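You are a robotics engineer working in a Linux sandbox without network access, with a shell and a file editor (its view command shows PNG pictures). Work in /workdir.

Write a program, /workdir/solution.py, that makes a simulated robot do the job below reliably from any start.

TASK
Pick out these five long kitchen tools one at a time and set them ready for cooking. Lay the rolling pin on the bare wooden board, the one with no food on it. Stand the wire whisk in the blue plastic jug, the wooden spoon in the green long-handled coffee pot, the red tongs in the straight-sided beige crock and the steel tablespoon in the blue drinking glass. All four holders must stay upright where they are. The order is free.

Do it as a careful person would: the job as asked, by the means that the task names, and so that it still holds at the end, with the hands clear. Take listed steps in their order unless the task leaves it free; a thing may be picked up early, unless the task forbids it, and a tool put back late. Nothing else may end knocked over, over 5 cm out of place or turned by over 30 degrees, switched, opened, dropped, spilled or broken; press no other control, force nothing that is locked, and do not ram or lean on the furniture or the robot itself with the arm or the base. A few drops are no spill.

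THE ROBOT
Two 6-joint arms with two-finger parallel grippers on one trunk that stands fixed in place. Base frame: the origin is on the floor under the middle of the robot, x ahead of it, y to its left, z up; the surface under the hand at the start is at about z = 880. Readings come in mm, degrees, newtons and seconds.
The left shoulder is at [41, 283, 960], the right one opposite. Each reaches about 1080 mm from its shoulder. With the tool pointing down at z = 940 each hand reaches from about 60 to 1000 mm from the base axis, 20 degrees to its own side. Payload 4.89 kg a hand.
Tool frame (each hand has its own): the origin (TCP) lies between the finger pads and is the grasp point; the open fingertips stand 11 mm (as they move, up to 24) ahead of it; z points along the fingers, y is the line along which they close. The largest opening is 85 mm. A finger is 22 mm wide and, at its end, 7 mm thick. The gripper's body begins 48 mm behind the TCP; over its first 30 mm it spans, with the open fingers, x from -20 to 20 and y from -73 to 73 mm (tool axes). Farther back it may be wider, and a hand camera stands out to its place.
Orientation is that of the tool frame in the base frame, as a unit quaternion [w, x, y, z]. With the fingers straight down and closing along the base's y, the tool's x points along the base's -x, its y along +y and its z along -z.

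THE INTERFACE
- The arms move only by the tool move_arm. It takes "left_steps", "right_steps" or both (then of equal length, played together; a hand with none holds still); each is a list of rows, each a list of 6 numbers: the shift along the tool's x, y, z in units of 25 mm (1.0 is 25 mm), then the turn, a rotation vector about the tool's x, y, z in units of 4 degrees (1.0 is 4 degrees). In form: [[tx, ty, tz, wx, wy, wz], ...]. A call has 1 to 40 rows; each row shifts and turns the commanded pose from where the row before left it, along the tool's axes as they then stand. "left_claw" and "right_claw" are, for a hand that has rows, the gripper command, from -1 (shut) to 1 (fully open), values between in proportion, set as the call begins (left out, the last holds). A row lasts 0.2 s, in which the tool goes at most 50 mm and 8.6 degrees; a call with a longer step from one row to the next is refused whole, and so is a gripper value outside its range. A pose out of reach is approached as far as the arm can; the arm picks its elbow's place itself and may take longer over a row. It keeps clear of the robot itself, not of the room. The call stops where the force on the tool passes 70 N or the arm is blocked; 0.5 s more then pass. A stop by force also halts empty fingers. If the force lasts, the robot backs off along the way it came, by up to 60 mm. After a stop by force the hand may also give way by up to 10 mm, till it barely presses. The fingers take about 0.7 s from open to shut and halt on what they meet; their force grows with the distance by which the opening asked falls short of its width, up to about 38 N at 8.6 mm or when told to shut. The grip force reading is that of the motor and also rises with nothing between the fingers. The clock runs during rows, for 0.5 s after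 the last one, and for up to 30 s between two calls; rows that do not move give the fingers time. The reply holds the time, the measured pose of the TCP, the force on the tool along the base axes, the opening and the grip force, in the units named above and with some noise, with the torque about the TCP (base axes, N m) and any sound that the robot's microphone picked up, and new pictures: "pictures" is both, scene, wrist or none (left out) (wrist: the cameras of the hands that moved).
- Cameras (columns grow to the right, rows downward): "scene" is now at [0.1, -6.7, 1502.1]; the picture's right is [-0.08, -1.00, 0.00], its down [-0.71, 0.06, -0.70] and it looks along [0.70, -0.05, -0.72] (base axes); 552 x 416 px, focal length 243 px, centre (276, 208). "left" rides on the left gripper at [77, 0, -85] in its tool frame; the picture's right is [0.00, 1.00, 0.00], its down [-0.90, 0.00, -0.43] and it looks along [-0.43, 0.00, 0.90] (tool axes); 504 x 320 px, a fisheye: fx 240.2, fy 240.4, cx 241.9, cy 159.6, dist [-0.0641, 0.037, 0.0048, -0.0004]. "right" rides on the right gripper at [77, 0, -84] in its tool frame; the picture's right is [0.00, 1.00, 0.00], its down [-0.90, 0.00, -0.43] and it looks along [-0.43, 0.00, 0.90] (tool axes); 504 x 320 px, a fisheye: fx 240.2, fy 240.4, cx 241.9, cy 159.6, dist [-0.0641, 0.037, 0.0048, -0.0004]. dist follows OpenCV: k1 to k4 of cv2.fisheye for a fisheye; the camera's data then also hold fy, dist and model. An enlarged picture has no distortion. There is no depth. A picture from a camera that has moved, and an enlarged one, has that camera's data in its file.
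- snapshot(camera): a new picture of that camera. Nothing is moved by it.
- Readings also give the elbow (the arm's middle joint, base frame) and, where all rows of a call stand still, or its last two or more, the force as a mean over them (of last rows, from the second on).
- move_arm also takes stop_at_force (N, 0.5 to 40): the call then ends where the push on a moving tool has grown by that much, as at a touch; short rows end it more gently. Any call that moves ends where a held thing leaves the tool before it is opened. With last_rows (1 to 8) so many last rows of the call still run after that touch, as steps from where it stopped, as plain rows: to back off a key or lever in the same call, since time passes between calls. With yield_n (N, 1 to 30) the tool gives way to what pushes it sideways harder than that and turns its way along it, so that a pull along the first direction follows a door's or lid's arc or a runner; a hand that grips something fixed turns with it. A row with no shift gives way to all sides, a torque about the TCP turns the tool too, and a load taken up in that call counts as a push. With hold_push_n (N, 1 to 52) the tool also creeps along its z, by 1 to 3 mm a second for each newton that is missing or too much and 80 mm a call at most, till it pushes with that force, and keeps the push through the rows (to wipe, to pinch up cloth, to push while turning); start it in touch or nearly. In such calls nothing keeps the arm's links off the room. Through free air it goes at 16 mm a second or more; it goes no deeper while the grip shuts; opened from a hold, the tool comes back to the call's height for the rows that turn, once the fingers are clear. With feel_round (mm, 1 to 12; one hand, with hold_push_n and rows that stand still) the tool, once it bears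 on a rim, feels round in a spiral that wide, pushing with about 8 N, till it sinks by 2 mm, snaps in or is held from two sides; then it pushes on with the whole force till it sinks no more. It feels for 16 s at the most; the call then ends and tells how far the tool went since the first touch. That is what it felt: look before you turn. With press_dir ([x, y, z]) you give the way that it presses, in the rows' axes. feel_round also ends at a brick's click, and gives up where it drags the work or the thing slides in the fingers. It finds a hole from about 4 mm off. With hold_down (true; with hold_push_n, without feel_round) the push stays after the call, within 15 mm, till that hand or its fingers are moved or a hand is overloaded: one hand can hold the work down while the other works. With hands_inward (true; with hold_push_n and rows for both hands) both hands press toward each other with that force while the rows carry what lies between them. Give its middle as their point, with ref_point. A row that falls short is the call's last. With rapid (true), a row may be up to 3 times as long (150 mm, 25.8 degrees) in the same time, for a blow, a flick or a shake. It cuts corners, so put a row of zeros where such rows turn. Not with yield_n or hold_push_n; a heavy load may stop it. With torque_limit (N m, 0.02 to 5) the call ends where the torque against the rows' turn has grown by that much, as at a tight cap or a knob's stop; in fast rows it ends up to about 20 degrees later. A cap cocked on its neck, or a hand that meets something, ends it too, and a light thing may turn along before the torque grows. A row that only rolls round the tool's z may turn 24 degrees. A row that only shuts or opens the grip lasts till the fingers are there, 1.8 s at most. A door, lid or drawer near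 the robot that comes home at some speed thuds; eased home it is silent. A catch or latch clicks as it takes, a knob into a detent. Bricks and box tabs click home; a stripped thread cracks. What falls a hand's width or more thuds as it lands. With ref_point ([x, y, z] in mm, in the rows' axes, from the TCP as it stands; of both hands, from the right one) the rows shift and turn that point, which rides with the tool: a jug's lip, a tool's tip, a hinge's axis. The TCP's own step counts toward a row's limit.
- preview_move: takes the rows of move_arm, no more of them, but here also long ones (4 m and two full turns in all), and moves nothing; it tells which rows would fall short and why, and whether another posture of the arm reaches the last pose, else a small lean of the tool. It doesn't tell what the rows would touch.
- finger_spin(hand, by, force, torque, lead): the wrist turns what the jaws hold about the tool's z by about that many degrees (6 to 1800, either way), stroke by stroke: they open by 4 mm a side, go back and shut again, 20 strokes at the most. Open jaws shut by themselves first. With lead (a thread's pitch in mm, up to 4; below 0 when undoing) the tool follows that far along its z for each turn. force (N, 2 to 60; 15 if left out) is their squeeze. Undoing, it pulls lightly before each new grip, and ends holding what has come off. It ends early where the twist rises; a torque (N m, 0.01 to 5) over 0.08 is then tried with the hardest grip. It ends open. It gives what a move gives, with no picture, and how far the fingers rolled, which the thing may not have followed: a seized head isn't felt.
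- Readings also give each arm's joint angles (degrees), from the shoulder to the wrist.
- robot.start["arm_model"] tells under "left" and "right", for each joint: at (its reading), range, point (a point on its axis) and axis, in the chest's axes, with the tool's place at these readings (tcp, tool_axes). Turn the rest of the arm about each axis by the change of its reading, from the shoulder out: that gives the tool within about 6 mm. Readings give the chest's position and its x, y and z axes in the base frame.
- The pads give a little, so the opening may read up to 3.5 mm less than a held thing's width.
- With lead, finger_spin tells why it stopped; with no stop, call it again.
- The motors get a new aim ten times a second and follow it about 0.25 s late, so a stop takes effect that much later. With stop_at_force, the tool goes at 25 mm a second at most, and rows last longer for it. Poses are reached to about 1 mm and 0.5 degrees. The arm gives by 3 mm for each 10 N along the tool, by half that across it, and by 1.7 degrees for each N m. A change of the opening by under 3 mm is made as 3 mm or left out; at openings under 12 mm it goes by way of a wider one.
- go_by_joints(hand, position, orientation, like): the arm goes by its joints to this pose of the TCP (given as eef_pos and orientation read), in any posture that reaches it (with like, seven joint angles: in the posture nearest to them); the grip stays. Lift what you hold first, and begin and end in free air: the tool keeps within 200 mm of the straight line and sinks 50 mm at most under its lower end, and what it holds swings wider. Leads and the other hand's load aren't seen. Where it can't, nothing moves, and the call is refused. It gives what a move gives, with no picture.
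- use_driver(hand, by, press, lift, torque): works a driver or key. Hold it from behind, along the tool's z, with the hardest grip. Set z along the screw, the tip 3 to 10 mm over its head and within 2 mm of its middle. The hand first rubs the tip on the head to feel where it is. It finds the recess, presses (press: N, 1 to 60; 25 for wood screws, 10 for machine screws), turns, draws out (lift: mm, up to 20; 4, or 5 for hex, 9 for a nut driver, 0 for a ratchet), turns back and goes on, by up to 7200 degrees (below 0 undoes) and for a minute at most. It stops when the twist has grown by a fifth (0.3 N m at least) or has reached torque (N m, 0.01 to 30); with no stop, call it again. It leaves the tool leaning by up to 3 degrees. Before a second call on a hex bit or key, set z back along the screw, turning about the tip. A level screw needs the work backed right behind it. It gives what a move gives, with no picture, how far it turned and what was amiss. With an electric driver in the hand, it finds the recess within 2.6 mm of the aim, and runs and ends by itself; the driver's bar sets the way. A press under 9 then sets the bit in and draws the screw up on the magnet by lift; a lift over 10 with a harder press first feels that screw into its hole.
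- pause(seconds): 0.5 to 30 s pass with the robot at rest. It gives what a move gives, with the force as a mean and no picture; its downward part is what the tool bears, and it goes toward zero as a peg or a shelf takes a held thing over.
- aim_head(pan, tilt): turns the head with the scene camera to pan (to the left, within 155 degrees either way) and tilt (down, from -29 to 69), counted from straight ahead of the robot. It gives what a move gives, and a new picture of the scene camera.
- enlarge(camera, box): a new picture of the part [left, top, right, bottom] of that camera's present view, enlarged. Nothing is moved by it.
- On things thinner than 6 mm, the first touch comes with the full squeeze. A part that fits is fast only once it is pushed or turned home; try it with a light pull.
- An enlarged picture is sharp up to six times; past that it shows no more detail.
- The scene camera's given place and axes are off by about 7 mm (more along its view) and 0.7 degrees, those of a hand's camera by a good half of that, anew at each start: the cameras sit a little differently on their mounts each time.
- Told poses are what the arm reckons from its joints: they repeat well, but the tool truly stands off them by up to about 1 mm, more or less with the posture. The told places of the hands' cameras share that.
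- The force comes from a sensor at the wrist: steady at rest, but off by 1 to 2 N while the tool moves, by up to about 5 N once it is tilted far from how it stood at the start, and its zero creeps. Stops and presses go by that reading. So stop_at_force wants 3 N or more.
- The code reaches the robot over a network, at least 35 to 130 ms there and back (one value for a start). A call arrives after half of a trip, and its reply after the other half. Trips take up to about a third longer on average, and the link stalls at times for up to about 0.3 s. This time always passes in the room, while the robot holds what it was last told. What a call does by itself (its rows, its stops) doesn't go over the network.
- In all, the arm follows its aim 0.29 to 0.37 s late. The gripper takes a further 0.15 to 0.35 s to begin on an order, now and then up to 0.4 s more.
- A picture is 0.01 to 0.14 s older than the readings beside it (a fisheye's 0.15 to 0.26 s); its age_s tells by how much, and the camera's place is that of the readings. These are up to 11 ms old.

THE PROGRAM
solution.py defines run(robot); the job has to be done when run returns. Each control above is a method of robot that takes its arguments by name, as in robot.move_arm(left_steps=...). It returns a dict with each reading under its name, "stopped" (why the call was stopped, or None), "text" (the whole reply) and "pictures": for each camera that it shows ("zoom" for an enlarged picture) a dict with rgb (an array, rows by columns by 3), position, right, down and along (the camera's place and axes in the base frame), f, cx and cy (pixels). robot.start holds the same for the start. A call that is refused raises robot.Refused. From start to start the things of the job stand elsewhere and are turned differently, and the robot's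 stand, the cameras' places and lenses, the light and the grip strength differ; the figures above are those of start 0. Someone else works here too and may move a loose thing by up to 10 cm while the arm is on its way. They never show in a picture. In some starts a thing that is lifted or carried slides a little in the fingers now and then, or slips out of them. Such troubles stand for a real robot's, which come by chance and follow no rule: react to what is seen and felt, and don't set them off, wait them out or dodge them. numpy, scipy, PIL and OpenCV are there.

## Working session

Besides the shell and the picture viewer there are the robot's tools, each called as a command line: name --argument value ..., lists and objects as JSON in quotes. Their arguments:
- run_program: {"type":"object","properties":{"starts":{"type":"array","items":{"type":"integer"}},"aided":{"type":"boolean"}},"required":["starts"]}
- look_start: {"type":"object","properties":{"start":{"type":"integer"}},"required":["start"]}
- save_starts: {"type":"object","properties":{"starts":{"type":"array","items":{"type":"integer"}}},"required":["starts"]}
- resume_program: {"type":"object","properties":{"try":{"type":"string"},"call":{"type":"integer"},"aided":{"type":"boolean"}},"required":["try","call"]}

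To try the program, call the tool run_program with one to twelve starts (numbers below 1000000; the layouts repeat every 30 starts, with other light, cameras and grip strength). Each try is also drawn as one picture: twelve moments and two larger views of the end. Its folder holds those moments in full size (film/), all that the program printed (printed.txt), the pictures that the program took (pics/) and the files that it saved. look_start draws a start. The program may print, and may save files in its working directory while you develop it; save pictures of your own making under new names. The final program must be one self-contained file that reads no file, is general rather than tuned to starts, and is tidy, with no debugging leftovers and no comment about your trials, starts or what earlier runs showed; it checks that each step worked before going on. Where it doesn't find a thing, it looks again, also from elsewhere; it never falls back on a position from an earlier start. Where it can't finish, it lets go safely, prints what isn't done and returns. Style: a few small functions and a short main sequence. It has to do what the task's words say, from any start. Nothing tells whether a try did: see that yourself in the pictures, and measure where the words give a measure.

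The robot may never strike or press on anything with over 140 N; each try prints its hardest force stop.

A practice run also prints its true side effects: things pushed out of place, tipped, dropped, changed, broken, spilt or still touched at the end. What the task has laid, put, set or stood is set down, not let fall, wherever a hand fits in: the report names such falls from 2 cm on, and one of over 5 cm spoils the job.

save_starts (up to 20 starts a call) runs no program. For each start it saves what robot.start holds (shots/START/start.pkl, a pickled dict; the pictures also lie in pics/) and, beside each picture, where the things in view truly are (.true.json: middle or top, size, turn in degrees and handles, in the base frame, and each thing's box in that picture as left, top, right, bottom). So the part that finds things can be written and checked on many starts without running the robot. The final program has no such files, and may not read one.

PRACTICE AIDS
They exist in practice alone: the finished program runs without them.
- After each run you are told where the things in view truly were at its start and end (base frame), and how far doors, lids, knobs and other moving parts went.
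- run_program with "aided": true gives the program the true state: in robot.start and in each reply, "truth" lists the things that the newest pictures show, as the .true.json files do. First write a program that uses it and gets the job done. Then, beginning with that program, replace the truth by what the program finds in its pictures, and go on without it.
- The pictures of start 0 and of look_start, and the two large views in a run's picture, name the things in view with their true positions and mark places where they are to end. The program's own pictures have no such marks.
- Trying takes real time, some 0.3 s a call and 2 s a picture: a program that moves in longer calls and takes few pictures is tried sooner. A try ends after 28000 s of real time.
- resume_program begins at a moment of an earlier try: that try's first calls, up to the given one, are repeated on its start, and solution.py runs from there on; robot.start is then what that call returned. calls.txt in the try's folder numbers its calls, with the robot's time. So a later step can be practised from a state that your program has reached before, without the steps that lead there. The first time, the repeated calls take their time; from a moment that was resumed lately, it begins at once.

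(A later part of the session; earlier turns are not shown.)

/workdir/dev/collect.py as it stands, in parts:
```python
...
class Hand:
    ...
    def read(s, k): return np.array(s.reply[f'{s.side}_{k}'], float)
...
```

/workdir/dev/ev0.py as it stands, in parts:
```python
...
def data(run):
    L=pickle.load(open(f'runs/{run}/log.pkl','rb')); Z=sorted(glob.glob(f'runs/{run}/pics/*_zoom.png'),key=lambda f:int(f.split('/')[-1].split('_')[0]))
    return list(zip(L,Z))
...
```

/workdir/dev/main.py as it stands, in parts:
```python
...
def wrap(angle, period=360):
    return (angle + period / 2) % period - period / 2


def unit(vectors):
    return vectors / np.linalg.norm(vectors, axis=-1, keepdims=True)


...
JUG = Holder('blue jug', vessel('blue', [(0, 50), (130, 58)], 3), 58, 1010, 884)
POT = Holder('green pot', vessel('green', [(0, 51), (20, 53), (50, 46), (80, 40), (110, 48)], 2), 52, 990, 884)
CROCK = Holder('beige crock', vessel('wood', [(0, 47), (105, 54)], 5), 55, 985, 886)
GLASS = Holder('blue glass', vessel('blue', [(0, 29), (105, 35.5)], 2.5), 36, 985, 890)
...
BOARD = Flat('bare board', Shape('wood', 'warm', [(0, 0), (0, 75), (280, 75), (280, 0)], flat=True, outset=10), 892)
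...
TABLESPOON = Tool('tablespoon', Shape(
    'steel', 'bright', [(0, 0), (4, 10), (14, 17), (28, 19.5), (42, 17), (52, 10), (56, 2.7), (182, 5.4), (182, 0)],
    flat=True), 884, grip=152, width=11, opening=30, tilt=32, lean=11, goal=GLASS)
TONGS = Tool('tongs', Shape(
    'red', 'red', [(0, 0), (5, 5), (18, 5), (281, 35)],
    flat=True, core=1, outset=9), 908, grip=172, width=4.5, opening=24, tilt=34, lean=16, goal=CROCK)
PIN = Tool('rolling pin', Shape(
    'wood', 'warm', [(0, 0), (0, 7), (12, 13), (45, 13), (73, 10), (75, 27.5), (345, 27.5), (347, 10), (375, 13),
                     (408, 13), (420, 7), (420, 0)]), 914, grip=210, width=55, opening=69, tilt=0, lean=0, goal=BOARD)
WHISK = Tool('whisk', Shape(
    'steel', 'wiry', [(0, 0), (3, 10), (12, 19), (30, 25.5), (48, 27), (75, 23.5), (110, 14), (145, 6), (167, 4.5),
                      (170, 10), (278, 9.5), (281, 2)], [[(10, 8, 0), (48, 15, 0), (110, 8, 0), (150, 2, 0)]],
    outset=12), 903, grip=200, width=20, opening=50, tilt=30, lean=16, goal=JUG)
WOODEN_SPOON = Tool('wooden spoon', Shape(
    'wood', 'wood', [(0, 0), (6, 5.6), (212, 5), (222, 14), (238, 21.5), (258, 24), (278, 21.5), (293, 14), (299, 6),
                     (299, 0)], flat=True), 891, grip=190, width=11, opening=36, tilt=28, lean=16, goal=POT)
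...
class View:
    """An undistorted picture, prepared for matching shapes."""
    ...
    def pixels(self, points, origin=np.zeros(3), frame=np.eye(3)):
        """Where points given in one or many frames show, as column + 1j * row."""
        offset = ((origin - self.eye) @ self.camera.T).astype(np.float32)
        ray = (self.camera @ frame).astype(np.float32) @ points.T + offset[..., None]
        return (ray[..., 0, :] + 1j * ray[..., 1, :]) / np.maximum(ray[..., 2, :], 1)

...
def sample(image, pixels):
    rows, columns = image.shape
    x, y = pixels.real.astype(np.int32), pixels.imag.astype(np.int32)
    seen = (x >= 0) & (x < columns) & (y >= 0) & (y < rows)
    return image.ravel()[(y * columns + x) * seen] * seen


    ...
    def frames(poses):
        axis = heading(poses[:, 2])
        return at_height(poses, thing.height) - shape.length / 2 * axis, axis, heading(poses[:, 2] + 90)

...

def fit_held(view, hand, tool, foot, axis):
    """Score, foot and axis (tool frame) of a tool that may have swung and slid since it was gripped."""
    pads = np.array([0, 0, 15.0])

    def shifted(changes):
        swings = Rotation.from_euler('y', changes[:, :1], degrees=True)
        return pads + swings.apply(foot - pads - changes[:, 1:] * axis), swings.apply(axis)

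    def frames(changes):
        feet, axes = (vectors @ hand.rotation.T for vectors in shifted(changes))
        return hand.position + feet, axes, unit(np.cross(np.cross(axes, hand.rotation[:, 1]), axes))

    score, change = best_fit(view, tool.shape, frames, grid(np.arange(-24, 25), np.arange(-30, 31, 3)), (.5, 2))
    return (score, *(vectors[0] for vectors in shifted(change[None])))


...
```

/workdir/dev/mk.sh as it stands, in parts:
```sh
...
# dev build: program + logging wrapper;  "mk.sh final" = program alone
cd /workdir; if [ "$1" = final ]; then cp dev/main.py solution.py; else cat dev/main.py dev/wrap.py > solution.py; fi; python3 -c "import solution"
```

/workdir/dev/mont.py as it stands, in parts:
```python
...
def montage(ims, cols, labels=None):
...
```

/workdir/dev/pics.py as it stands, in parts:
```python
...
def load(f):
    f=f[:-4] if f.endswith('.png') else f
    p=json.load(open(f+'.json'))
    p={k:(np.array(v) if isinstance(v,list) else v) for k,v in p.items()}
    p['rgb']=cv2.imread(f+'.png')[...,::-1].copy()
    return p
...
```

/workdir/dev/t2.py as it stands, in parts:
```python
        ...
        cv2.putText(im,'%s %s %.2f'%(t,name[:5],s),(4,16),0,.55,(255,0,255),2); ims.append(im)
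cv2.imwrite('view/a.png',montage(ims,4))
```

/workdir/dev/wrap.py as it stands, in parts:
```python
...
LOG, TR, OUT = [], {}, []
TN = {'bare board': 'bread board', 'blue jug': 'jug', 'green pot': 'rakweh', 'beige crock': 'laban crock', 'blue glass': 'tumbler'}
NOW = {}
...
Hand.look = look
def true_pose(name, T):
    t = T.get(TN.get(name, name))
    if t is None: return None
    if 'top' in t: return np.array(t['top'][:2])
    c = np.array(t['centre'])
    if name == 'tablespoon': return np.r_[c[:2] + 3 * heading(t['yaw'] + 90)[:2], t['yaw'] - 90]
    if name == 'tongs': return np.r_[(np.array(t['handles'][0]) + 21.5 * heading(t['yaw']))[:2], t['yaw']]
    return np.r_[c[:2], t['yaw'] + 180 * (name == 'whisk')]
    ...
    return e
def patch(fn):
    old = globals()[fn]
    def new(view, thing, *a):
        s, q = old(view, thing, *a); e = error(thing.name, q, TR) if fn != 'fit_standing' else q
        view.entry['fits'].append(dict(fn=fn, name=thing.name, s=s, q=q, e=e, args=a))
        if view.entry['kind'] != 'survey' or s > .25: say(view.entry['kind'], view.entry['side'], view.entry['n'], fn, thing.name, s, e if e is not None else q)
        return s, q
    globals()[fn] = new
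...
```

```bash
cd /workdir; grep -v "survey.*fit_holder" runs/015_start42/dev.txt | cut -c1-170 | head -150
```

```text
   7.2 #10 survey left 6 fit_lying tablespoon 0.79 [6.6 1.8 0.8]
   7.2 #10 survey left 7 fit_lying tablespoon 0.55 [ 69.7 980.   90.7]
   7.2 #10 survey right 9 fit_lying tablespoon 0.83 [-4.7 -4.2 -0.6]
   7.2 #10 survey right 10 fit_lying tablespoon 0.83 [-4.4 -4.2 -0.4]
  16.3 #13 hover right 13 fit_lying tablespoon 0.75 [-5.4 -1.   0.4]
  23.1 #16 stop stopped in row 10 (right hand): the force on the tool changed by as much as was asked; the commanded pose now 
  26.2 #18 grip right 0 10.80 [ 693.5 -176.   906.7] [  0.1 -26. ]
  40.5 #24 stand left 24 fit_holder blue glass 0.55 [10.4 -1.6]
  40.5 #24 held 24 tablespoon 0.07 foot change [-5.3 -0.  11. ] true mark (along, off, side) [101.4   1.   -0.3]
  43.3 #26 stand left 26 fit_holder blue glass 0.55 [ 8.9 -1.5]
  43.3 #26 held 26 tablespoon 0.16 foot change [13.3 -0.2 36.6] true mark (along, off, side) [131.6   4.1   0.3]
  57.4 #29 grip right 30 30.40 [ 999.    64.6 1041.1] [30.3 68.3]
  64.0 #34 is_in_place left 34 fit_standing tablespoon 0.19 [ 22.8   2.7 -22.8 -14.7  85.4]
  72.3 #41 survey left 37 fit_lying tablespoon 0.58 [-136.6  223.6  -74.7]
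  72.3 #41 survey left 38 fit_lying tablespoon 0.53 [ 657.6  455.6 -163.1]
  72.3 #41 survey right 40 fit_lying tablespoon 0.42 [-834.8  274.7  165.5]
  72.3 #41 survey right 41 fit_lying tablespoon 0.57 [ 76.3 131.5  46.8]
  82.5 #44 hover left 44 fit_lying tablespoon 0.49 [-99.6 262.4  98.7]
  90.2 #46 hover left 46 fit_lying tablespoon 0.49 [-140.9  232.6  -75.1]
  98.0 #48 hover left 48 fit_lying tablespoon 0.50 [-101.9  281.3   98.1]
 105.8 #50 hover left 50 fit_lying tablespoon 0.54 [ 18.5 286.4 -78.8]
 113.3 #52 hover left 52 fit_lying tablespoon 0.41 [  5.2 251.3 -64.9]
 115.3 #54 hover left 54 fit_lying tablespoon 0.42 [-97.7 213.  104.2]
 119.7 #56 grip left 30 29.90 [ 784.1  149.2 1023.9] [ 12.3 -19.9]
 128.5 #61 is_in_place left 61 fit_standing tablespoon 0.19 [ 18.2  -2.9 -29.1 -20.6  90.6]
 134.3 #68 survey left 64 fit_lying tablespoon 0.61 [-141.4  228.8  -78. ]
 134.3 #68 survey left 65 fit_lying tablespoon 0.68 [573.3 219.8  16.7]
 134.3 #68 survey right 67 fit_lying tablespoon 0.40 [-548.4  240.8 -166.7]
 134.3 #68 survey right 68 fit_lying tablespoon 0.60 [-136.5  299.5  -76.9]
 145.6 #71 hover left 71 fit_lying tablespoon 0.64 [545.  245.6  12.9]
 147.4 #73 hover left 73 fit_lying tablespoon 0.50 [543.9 243.9  11.4]
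 151.8 #75 stop stopped in row 7 (left hand): the force on the tool changed by as much as was asked; the commanded pose now li
 154.9 #77 grip left 30 29.90 [880.9 716.1 934.6] [88.3 -8.2]
 165.7 #82 is_in_place left 82 fit_standing tablespoon 0.12 [ 21.4  13.5 -13.9  -5.5 101.1]
 170.9 #89 survey left 85 fit_lying tablespoon 0.59 [-140.3  229.1  -76.1]
 170.9 #89 survey left 86 fit_lying tablespoon 0.55 [650.4 455.1  13.4]
 170.9 #89 survey right 88 fit_lying tablespoon 0.40 [-396.6  426.8 -171. ]
 170.9 #89 survey right 89 fit_lying tablespoon 0.60 [-137.6  299.6  -76.2]
 181.3 #92 hover left 92 fit_lying tablespoon 0.48 [-102.9  291.    96.8]
 189.1 #94 hover left 94 fit_lying tablespoon 0.53 [ 18.1 290.3 -79.1]
 196.7 #96 hover left 96 fit_lying tablespoon 0.45 [-49.3 390.  110.4]
 203.8 #98 hover left 98 fit_lying tablespoon 0.50 [-138.2  370.3  -85.1]
 210.8 #100 hover left 100 fit_lying tablespoon 0.49 [-101.2  282.3   97.5]
 218.2 #102 hover left 102 fit_lying tablespoon 0.51 [ 19.5 290.1 -78.6]
 222.0 #104 grip left 30 30.40 [ 639.4   40.5 1024.5] [-185.7  -32. ]
 234.2 #109 is_in_place left 109 fit_standing tablespoon 0.19 [ 18.2  -1.3 -27.8 -20.2  90.3]
 240.3 #116 survey left 112 fit_lying tablespoon 0.60 [-137.   223.1  -74.9]
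 240.3 #116 survey left 113 fit_lying tablespoon 0.54 [ 657.5  456.2 -163.1]
 240.3 #116 survey right 115 fit_lying tablespoon 0.41 [-839.7  276.   166. ]
 240.3 #116 survey right 116 fit_lying tablespoon 0.57 [ 71.7 125.3  46.7]
 250.3 #119 hover left 119 fit_lying tablespoon 0.48 [-99.  262.6  98.5]
 258.1 #121 hover left 121 fit_lying tablespoon 0.47 [-141.9  235.7  -75.3]
 265.9 #123 hover left 123 fit_lying tablespoon 0.51 [-102.4  281.6   97.8]
 273.6 #125 hover left 125 fit_lying tablespoon 0.52 [ 18.9 291.  -78.1]
 281.2 #127 hover left 127 fit_lying tablespoon 0.44 [-45.4 384.2 108.6]
 288.3 #129 hover left 129 fit_lying tablespoon 0.48 [-141.   395.9  -84.9]
 292.6 #131 grip left 30 29.90 [ 552.4  106.5 1024.7] [-174.4  -31.8]
 304.4 #136 is_in_place left 136 fit_standing tablespoon 0.19 [ 15.7   0.  -32.4 -18.8  89.5]
 310.2 #143 survey left 139 fit_lying tablespoon 0.63 [-133.5  191.8  -79.3]
 310.2 #143 survey left 140 fit_lying tablespoon 0.64 [575.4 221.2  15.8]
 310.2 #143 survey right 142 fit_lying tablespoon 0.39 [-550.2  241.9 -166.7]
 310.2 #143 survey right 143 fit_lying tablespoon 0.61 [-136.7  299.5  -76.7]
 321.4 #146 hover left 146 fit_lying tablespoon 0.63 [545.4 245.3  13.6]
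 323.2 #148 hover left 148 fit_lying tablespoon 0.50 [543.9 244.4  11.3]
 327.0 #150 stop stopped in row 7 (left hand): the force on the tool changed by as much as was asked; the commanded pose now li
 329.9 #152 grip left 30 29.90 [880.  716.4 933.5] [88.1 -7.7]
 340.7 #157 is_in_place left 157 fit_standing tablespoon 0.43 [  7.5 -18.4 -27.7  -3.   53.1]
 346.1 #164 survey left 160 fit_lying tongs 0.38 [-5.6 -5.5 -1.2]
 346.1 #164 survey right 164 fit_lying tongs 0.53 [1.6 5.  0.6]
 359.2 #167 hover right 167 fit_lying tongs 0.56 [-0.1 -0.3  0.9]
 368.5 #171 grip right 0 3.90 [674.7 -23.6 920. ] [183.7 -34. ]
 386.4 #177 stand left 177 fit_holder beige crock 0.51 [ 8.1 -3.3]
 386.4 #177 held 177 tongs 0.13 foot change [  7.5   0.1 -10.3] true mark (along, off, side) [120.8  -1.5 -11.1]
 388.7 #179 stand left 179 fit_holder beige crock 0.50 [ 7.6 -2.6]
 388.7 #179 held 179 tongs 0.13 foot change [  0.9  -0.7 -13.9] true mark (along, off, side) [113.8  -1.4 -10.5]
 398.2 #181 stop stopped in row 18 (right hand): the force on the tool changed by as much as was asked; the commanded pose now 
 400.0 #182 grip right 24 23.90 [ 893.  -170.3 1060.6] [ 7.3 40.1]
 406.6 #187 is_in_place left 187 fit_standing tongs 0.30 [-33.6   8.8  50.8 -15.6 142.9]
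 414.2 #194 survey left 190 fit_lying bare board 0.83 [-9.8  9.1  0.1]
 414.2 #194 survey right 193 fit_lying bare board 0.66 [ 4.  -3.   0.4]
 414.2 #194 survey right 194 fit_lying bare board 0.42 [ 1.1 -2.7 -0.5]
 414.2 #194 survey left 190 fit_lying rolling pin 0.39 [214.1  27.7 -89.1]
 414.2 #194 survey left 191 fit_lying rolling pin 0.41 [ 217.3 -280.7  -89.6]
 414.2 #194 survey right 193 fit_lying rolling pin 0.32 [222.9 422.5  89.4]
 414.2 #194 survey right 194 fit_lying rolling pin 0.39 [ 4.1  5.2 -1.7]
 423.8 #197 hover left 197 fit_lying rolling pin 0.07 [ 204.1 -279.4  -86.8]
 427.1 #199 grip left 69 69.20 [ 448.8  351.3 1053.8] [ 90.8 -19.8]
 438.8 #208 survey left 204 fit_lying bare board 0.88 [-4.3  8.  -0. ]
 438.8 #208 survey right 207 fit_lying bare board 0.54 [ 4.2 -2.9  0.2]
 438.8 #208 survey left 204 fit_lying rolling pin 0.31 [-3.3 -4.9  1.2]
 438.8 #208 survey left 205 fit_lying rolling pin 0.35 [-2.9 -4.   1.5]
 438.8 #208 survey right 207 fit_lying rolling pin 0.27 [224.8 339.3  86.7]
 438.8 #208 survey right 208 fit_lying rolling pin 0.39 [ 1.8  5.6 -1.2]
 447.1 #211 hover right 211 fit_lying rolling pin 0.60 [10.1  1.7  0.4]
 448.6 #213 hover right 213 fit_lying rolling pin 0.49 [13.5  0.7  0.3]
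 456.0 #216 grip right 0 54.70 [651.5  69.2 909.2] [0.3 0.2]
 470.5 #222 lay left 222 fit_lying bare board 0.64 [ 6.  10.5 -2.2]
 478.1 #224 lay left 224 fit_lying bare board 0.64 [ 6.5  5.1 -0. ]
 485.7 #227 stop stopped in row 18 (right hand): the force on the tool changed by as much as was asked; the commanded pose now 
 487.6 #228 grip right 69 69.20 [ 575.4 -364.6  913.2] [-92.3   0.2]
 494.2 #233 is_in_place left 233 fit_lying rolling pin 0.39 [-32.2   3.5   4.2]
 503.9 #240 survey left 236 fit_lying whisk 0.64 [ -20.7 -129.2    0.6]
 503.9 #240 survey left 237 fit_lying whisk 0.44 [3.2 5.  4.7]
 503.9 #240 survey right 239 fit_lying whisk 0.43 [ -73.3 -525.7   87.4]
 503.9 #240 survey right 240 fit_lying whisk 0.70 [-2.9 -6.6 -3.5]
 511.7 #243 hover left 243 fit_lying whisk 0.72 [-4.1  3.2  0.1]
 513.2 #245 hover left 245 fit_lying whisk 0.72 [-2.7  3.3  0.7]
 522.1 #248 stop stopped in row 20 (left hand): the force on the tool changed by as much as was asked; the commanded pose now l
 525.7 #250 grip left 0 20.00 [763.3 148.3 910.8] [  1.1 -30. ]
 539.8 #256 stand right 256 fit_holder blue jug 0.79 [ 1.8 -2.9]
 539.8 #256 held 256 whisk 0.34 foot change [13.9  0.1 -0.9] true mark (along, off, side) [235.   -3.8  -2.9]
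 541.8 #258 stand right 258 fit_holder blue jug 0.77 [ 1.3 -3.4]
 541.8 #258 held 258 whisk 0.37 foot change [8.  0.1 1.5] true mark (along, off, side) [230.3  -4.1  -2.6]
 543.4 #260 stand right 260 fit_holder blue jug 0.75 [ 1.3 -3.4]
 543.4 #260 held 260 whisk 0.40 foot change [ 5.4  0.  -1.2] true mark (along, off, side) [227.2  -4.   -2.8]
 554.5 #262 stop stopped in row 19 (left hand): the force on the tool changed by as much as was asked; the commanded pose now l
 556.4 #263 grip left 50 49.90 [ 784.7  390.6 1083.2] [ 8.6 44.5]
 563.0 #268 is_in_place right 268 fit_standing whisk 0.22 [-31.2   7.4  36.4   2.5  42.5]
 570.4 #275 survey left 271 fit_lying wooden spoon 0.85 [-5.7 -3.   0.5]
 570.4 #275 survey left 272 fit_lying wooden spoon 0.35 [ 222.  -284.9   87.2]
 570.4 #275 survey right 274 fit_lying wooden spoon 0.62 [-67.8 420.9 -93.1]
 570.4 #275 survey right 275 fit_lying wooden spoon 0.72 [ 3.6  5.5 -0.1]
 581.5 #278 hover left 278 fit_lying wooden spoon 0.89 [ 4.1  1.7 -0.2]
 583.0 #280 hover left 280 fit_lying wooden spoon 0.89 [ 5.3  1.7 -0.2]
 590.3 #283 stop stopped in row 12 (left hand): the force on the tool changed by as much as was asked; the commanded pose now l
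 593.6 #285 grip left 0 10.80 [ 6.475e+02 -5.000e-01  9.111e+02] [-179.2  -27.9]
 614.2 #291 stand right 291 fit_holder green pot 0.55 [ 1.7 -2.6]
 614.2 #291 held 291 wooden spoon 0.33 foot change [10.2 -0.  17.7] true mark (along, off, side) [101.1   2.3  -0.4]
 616.2 #293 stand right 293 fit_holder green pot 0.56 [ 1.4 -2.3]
 616.2 #293 held 293 wooden spoon 0.41 foot change [ 3.6 -0.  12. ] true mark (along, off, side) [92.2  0.6 -0.2]
 626.2 #295 stop stopped in row 18 (left hand): the force on the tool changed by as much as was asked; the commanded pose now l
 628.0 #296 grip left 36 36.30 [ 626.   426.1 1085.6] [14.2 43.3]
 634.6 #301 is_in_place right 301 fit_standing wooden spoon 0.45 [-38.1  -4.1  43.4  23.8 101.3]
 644.6 #306 is_in_place left 306 fit_standing tablespoon 0.43 [  7.3 -19.3 -28.3  -3.7  53. ]
 649.9 #309 is_in_place left 309 fit_standing tongs 0.31 [ -0.7 -17.4  -0.5  11.9 112.8]
 656.6 #312 is_in_place left 312 fit_lying rolling pin 0.39 [-33.1   2.9   3.8]
 663.8 #315 is_in_place right 315 fit_standing whisk 0.22 [-28.6   6.3  33.6  -1.8 100.4]
 671.1 #318 is_in_place right 318 fit_standing wooden spoon 0.44 [-39.2  -2.7  41.4  22.2 101.8]
 675.2 #319 cpu 56.72 {'left': [-2.7, -0.8, 4.8], 'right': [-3.2, 1.3, 0.7]}
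```

View /workdir/runs/015_start42/film.png

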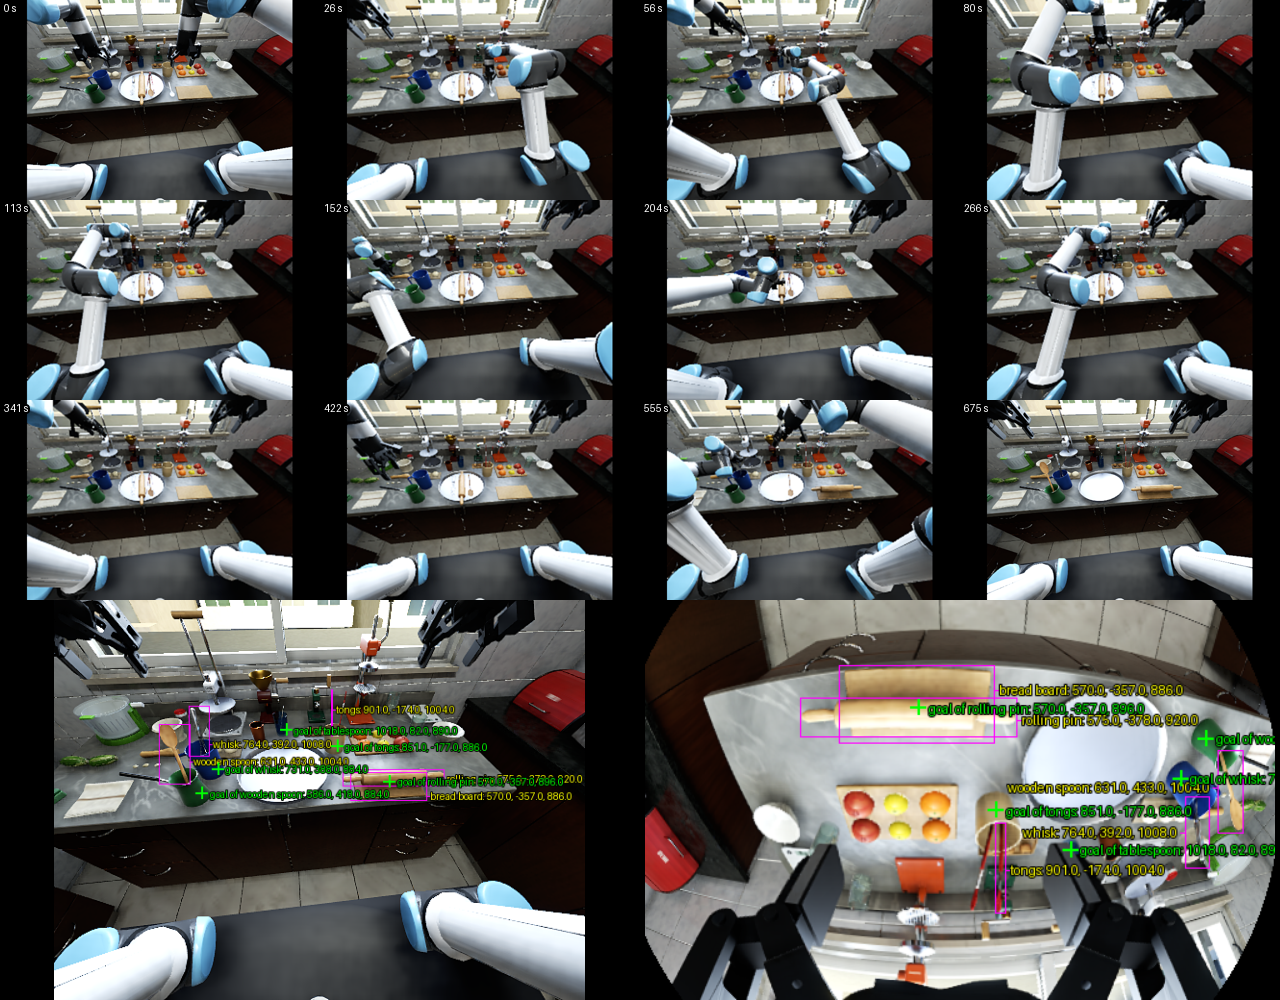

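```bash
cd /workdir; cat > dev/lib.py <<'E'
import sys,os,glob,pickle,time,numpy as np,cv2
sys.path.insert(0,'/workdir/dev'); os.chdir('/workdir')
import main; from main import *
from pics import load; from mont import montage
from types import SimpleNamespace as NS
cv2.setNumThreads(1)
_w=open('dev/wrap.py').read(); TN = {'bare board': 'bread board', 'blue jug': 'jug', 'green pot': 'rakweh', 'beige crock': 'laban crock', 'blue glass': 'tumbler'}
exec(_w[_w.index('def true_pose'):_w.index('def patch')])
THING={t.name:t for t in (TABLESPOON,TONGS,PIN,WHISK,WOODEN_SPOON,BOARD,JUG,POT,CROCK,GLASS)}
def data(run):
    run=run if '/' in run else glob.glob(f'runs/{run}*')[0]
    L=pickle.load(open(f'{run}/log.pkl','rb')); Z=sorted(glob.glob(f'{run}/pics/*_zoom.png'),key=lambda f:int(f.split('/')[-1].split('_')[0]))
    for l,f in zip(L,Z): l['f']=f; l['run']=run; l['tag']=run[5:].replace('start','')+'/'+f[-12:-9]
    return L[:len(Z)]
def view(l,mask=True):
    p=load(l['f'])
    if mask:
        L=load(l['run']+f"/pics/000_{l['side']}")
        v, u = np.indices(p['rgb'].shape[:2]); x, y = (u - p['cx']) / p['f'], (v - p['cy']) / p['f']; q = np.hypot(x, y) + 1e-9; th = np.arctan(q)
        k = th * (1 + sum(d * th ** (2 * i + 2) for i, d in enumerate(L['dist']))) / q
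        U, V = L['cx'] + L['f'] * k * x, L['cy'] + L['f'] * k * y
        p['rgb'] = p['rgb'] * ((U >= 0) & (U < 504) & (V >= 0) & (V < 320))[..., None]
    v=View(p,l['R']@l['cal']); v.rgb=p['rgb']; return v
_bf=main.best_fit; LAST={}
def bf(view,shape,frames,*a,**k):
    s,q=_bf(view,shape,frames,*a,**k); LAST.update(shape=shape,frame=None if q is None else frames(q[None])); return s,q
main.best_fit=bf
def hand_of(l,side): p,R,w=l['hands'][side]; return NS(position=p,rotation=R,width=w)
def redo(l,v,f):
    t=THING[f['name']]
    if f['fn']=='fit_held': return main.fit_held(v,hand_of(l,f['args'][0]),t,*f['args'][1:])
    return getattr(main,f['fn'])(v,t,*f['args'])
def draw(im,v,col=None):
    if LAST['frame'] is None: return
    shape=LAST['shape']; o,a,b=LAST['frame']; k=im.shape[1]/v.rgb.shape[1]
    b=b if shape.flat else unit(np.cross(v.eye-o,a)); o,a,b=np.broadcast_arrays(o,a,b); F=np.stack([a,b,np.cross(a,b)],-1)
    s,e=v.pixels(shape.starts,o,F)[0],v.pixels(shape.ends,o,F)[0]; al=(e-s).conj()/(abs(e-s)+1e-3); x=-(sample(v.edges[1.2],(s+e)/2)*al**2).real
    for m,y in zip((s+e)/2*k,x):
        if abs(m)<1e4: cv2.circle(im,(int(m.real),int(m.imag)),1,col or ((0,255,0) if y>.4 else (0,255,255) if y>0 else (0,0,255)),-1)
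def show(ls,cols=3,size=504,only=None,out='view/a.png'):
    ims=[]
    for l in ls:
        v=view(l); im=cv2.resize(np.ascontiguousarray(v.rgb[...,::-1]),(size,size),interpolation=cv2.INTER_CUBIC if size>504 else cv2.INTER_AREA); txt=l['tag']
        for f in l['fits']:
            if only is not None and f['name'] not in only and f['fn'] not in only: continue
            s=redo(l,v,f)[0]; draw(im,v); txt+=' %s %.2f'%(f['name'].split()[-1][:5],s)
        cv2.putText(im,txt,(4,16),0,.5,(255,0,255),2); ims.append(im)
    cv2.imwrite(out,montage(ims,cols))
E
python3 - <<'E'
import sys; sys.path.insert(0,'dev')
from lib import *
L={l['n']:l for l in data('015')}
show([L[n] for n in (26,34,179,187,260,268,293,301,233)],size=540)
E
```

```text
(no output)
```

View /workdir/view/a.png

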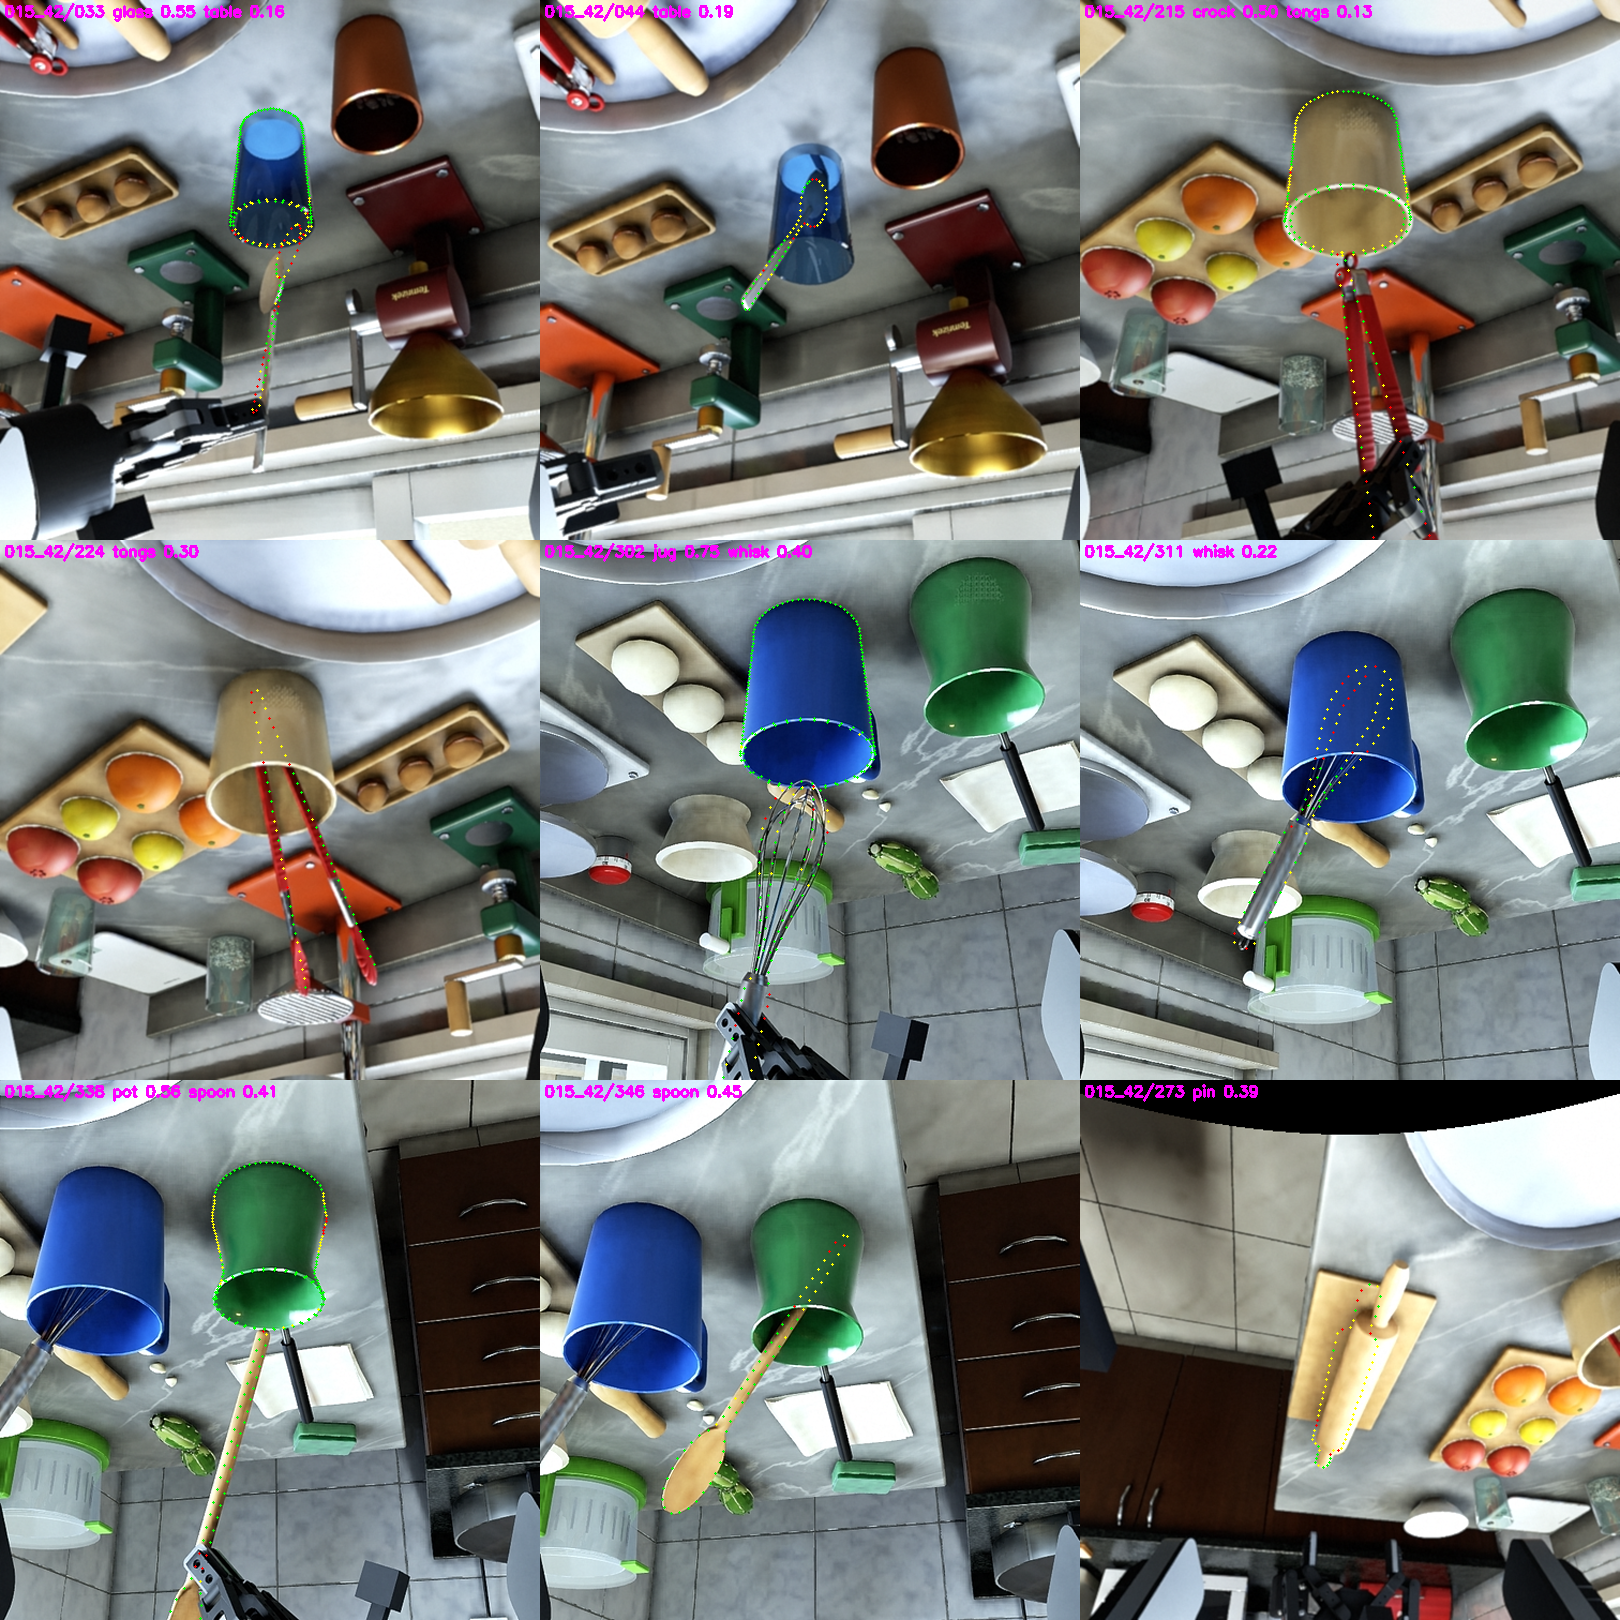

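```bash
cd /workdir; python3 - <<'E'
import sys; sys.path.insert(0,'dev')
from lib import *
L={l['n']:l for l in data('015')}
show([L[n] for n in (190,191,193,194,65,71,68,44,236,274,211,13)],cols=4,size=420,only=('fit_lying',))
E
```

```text
(no output)
```

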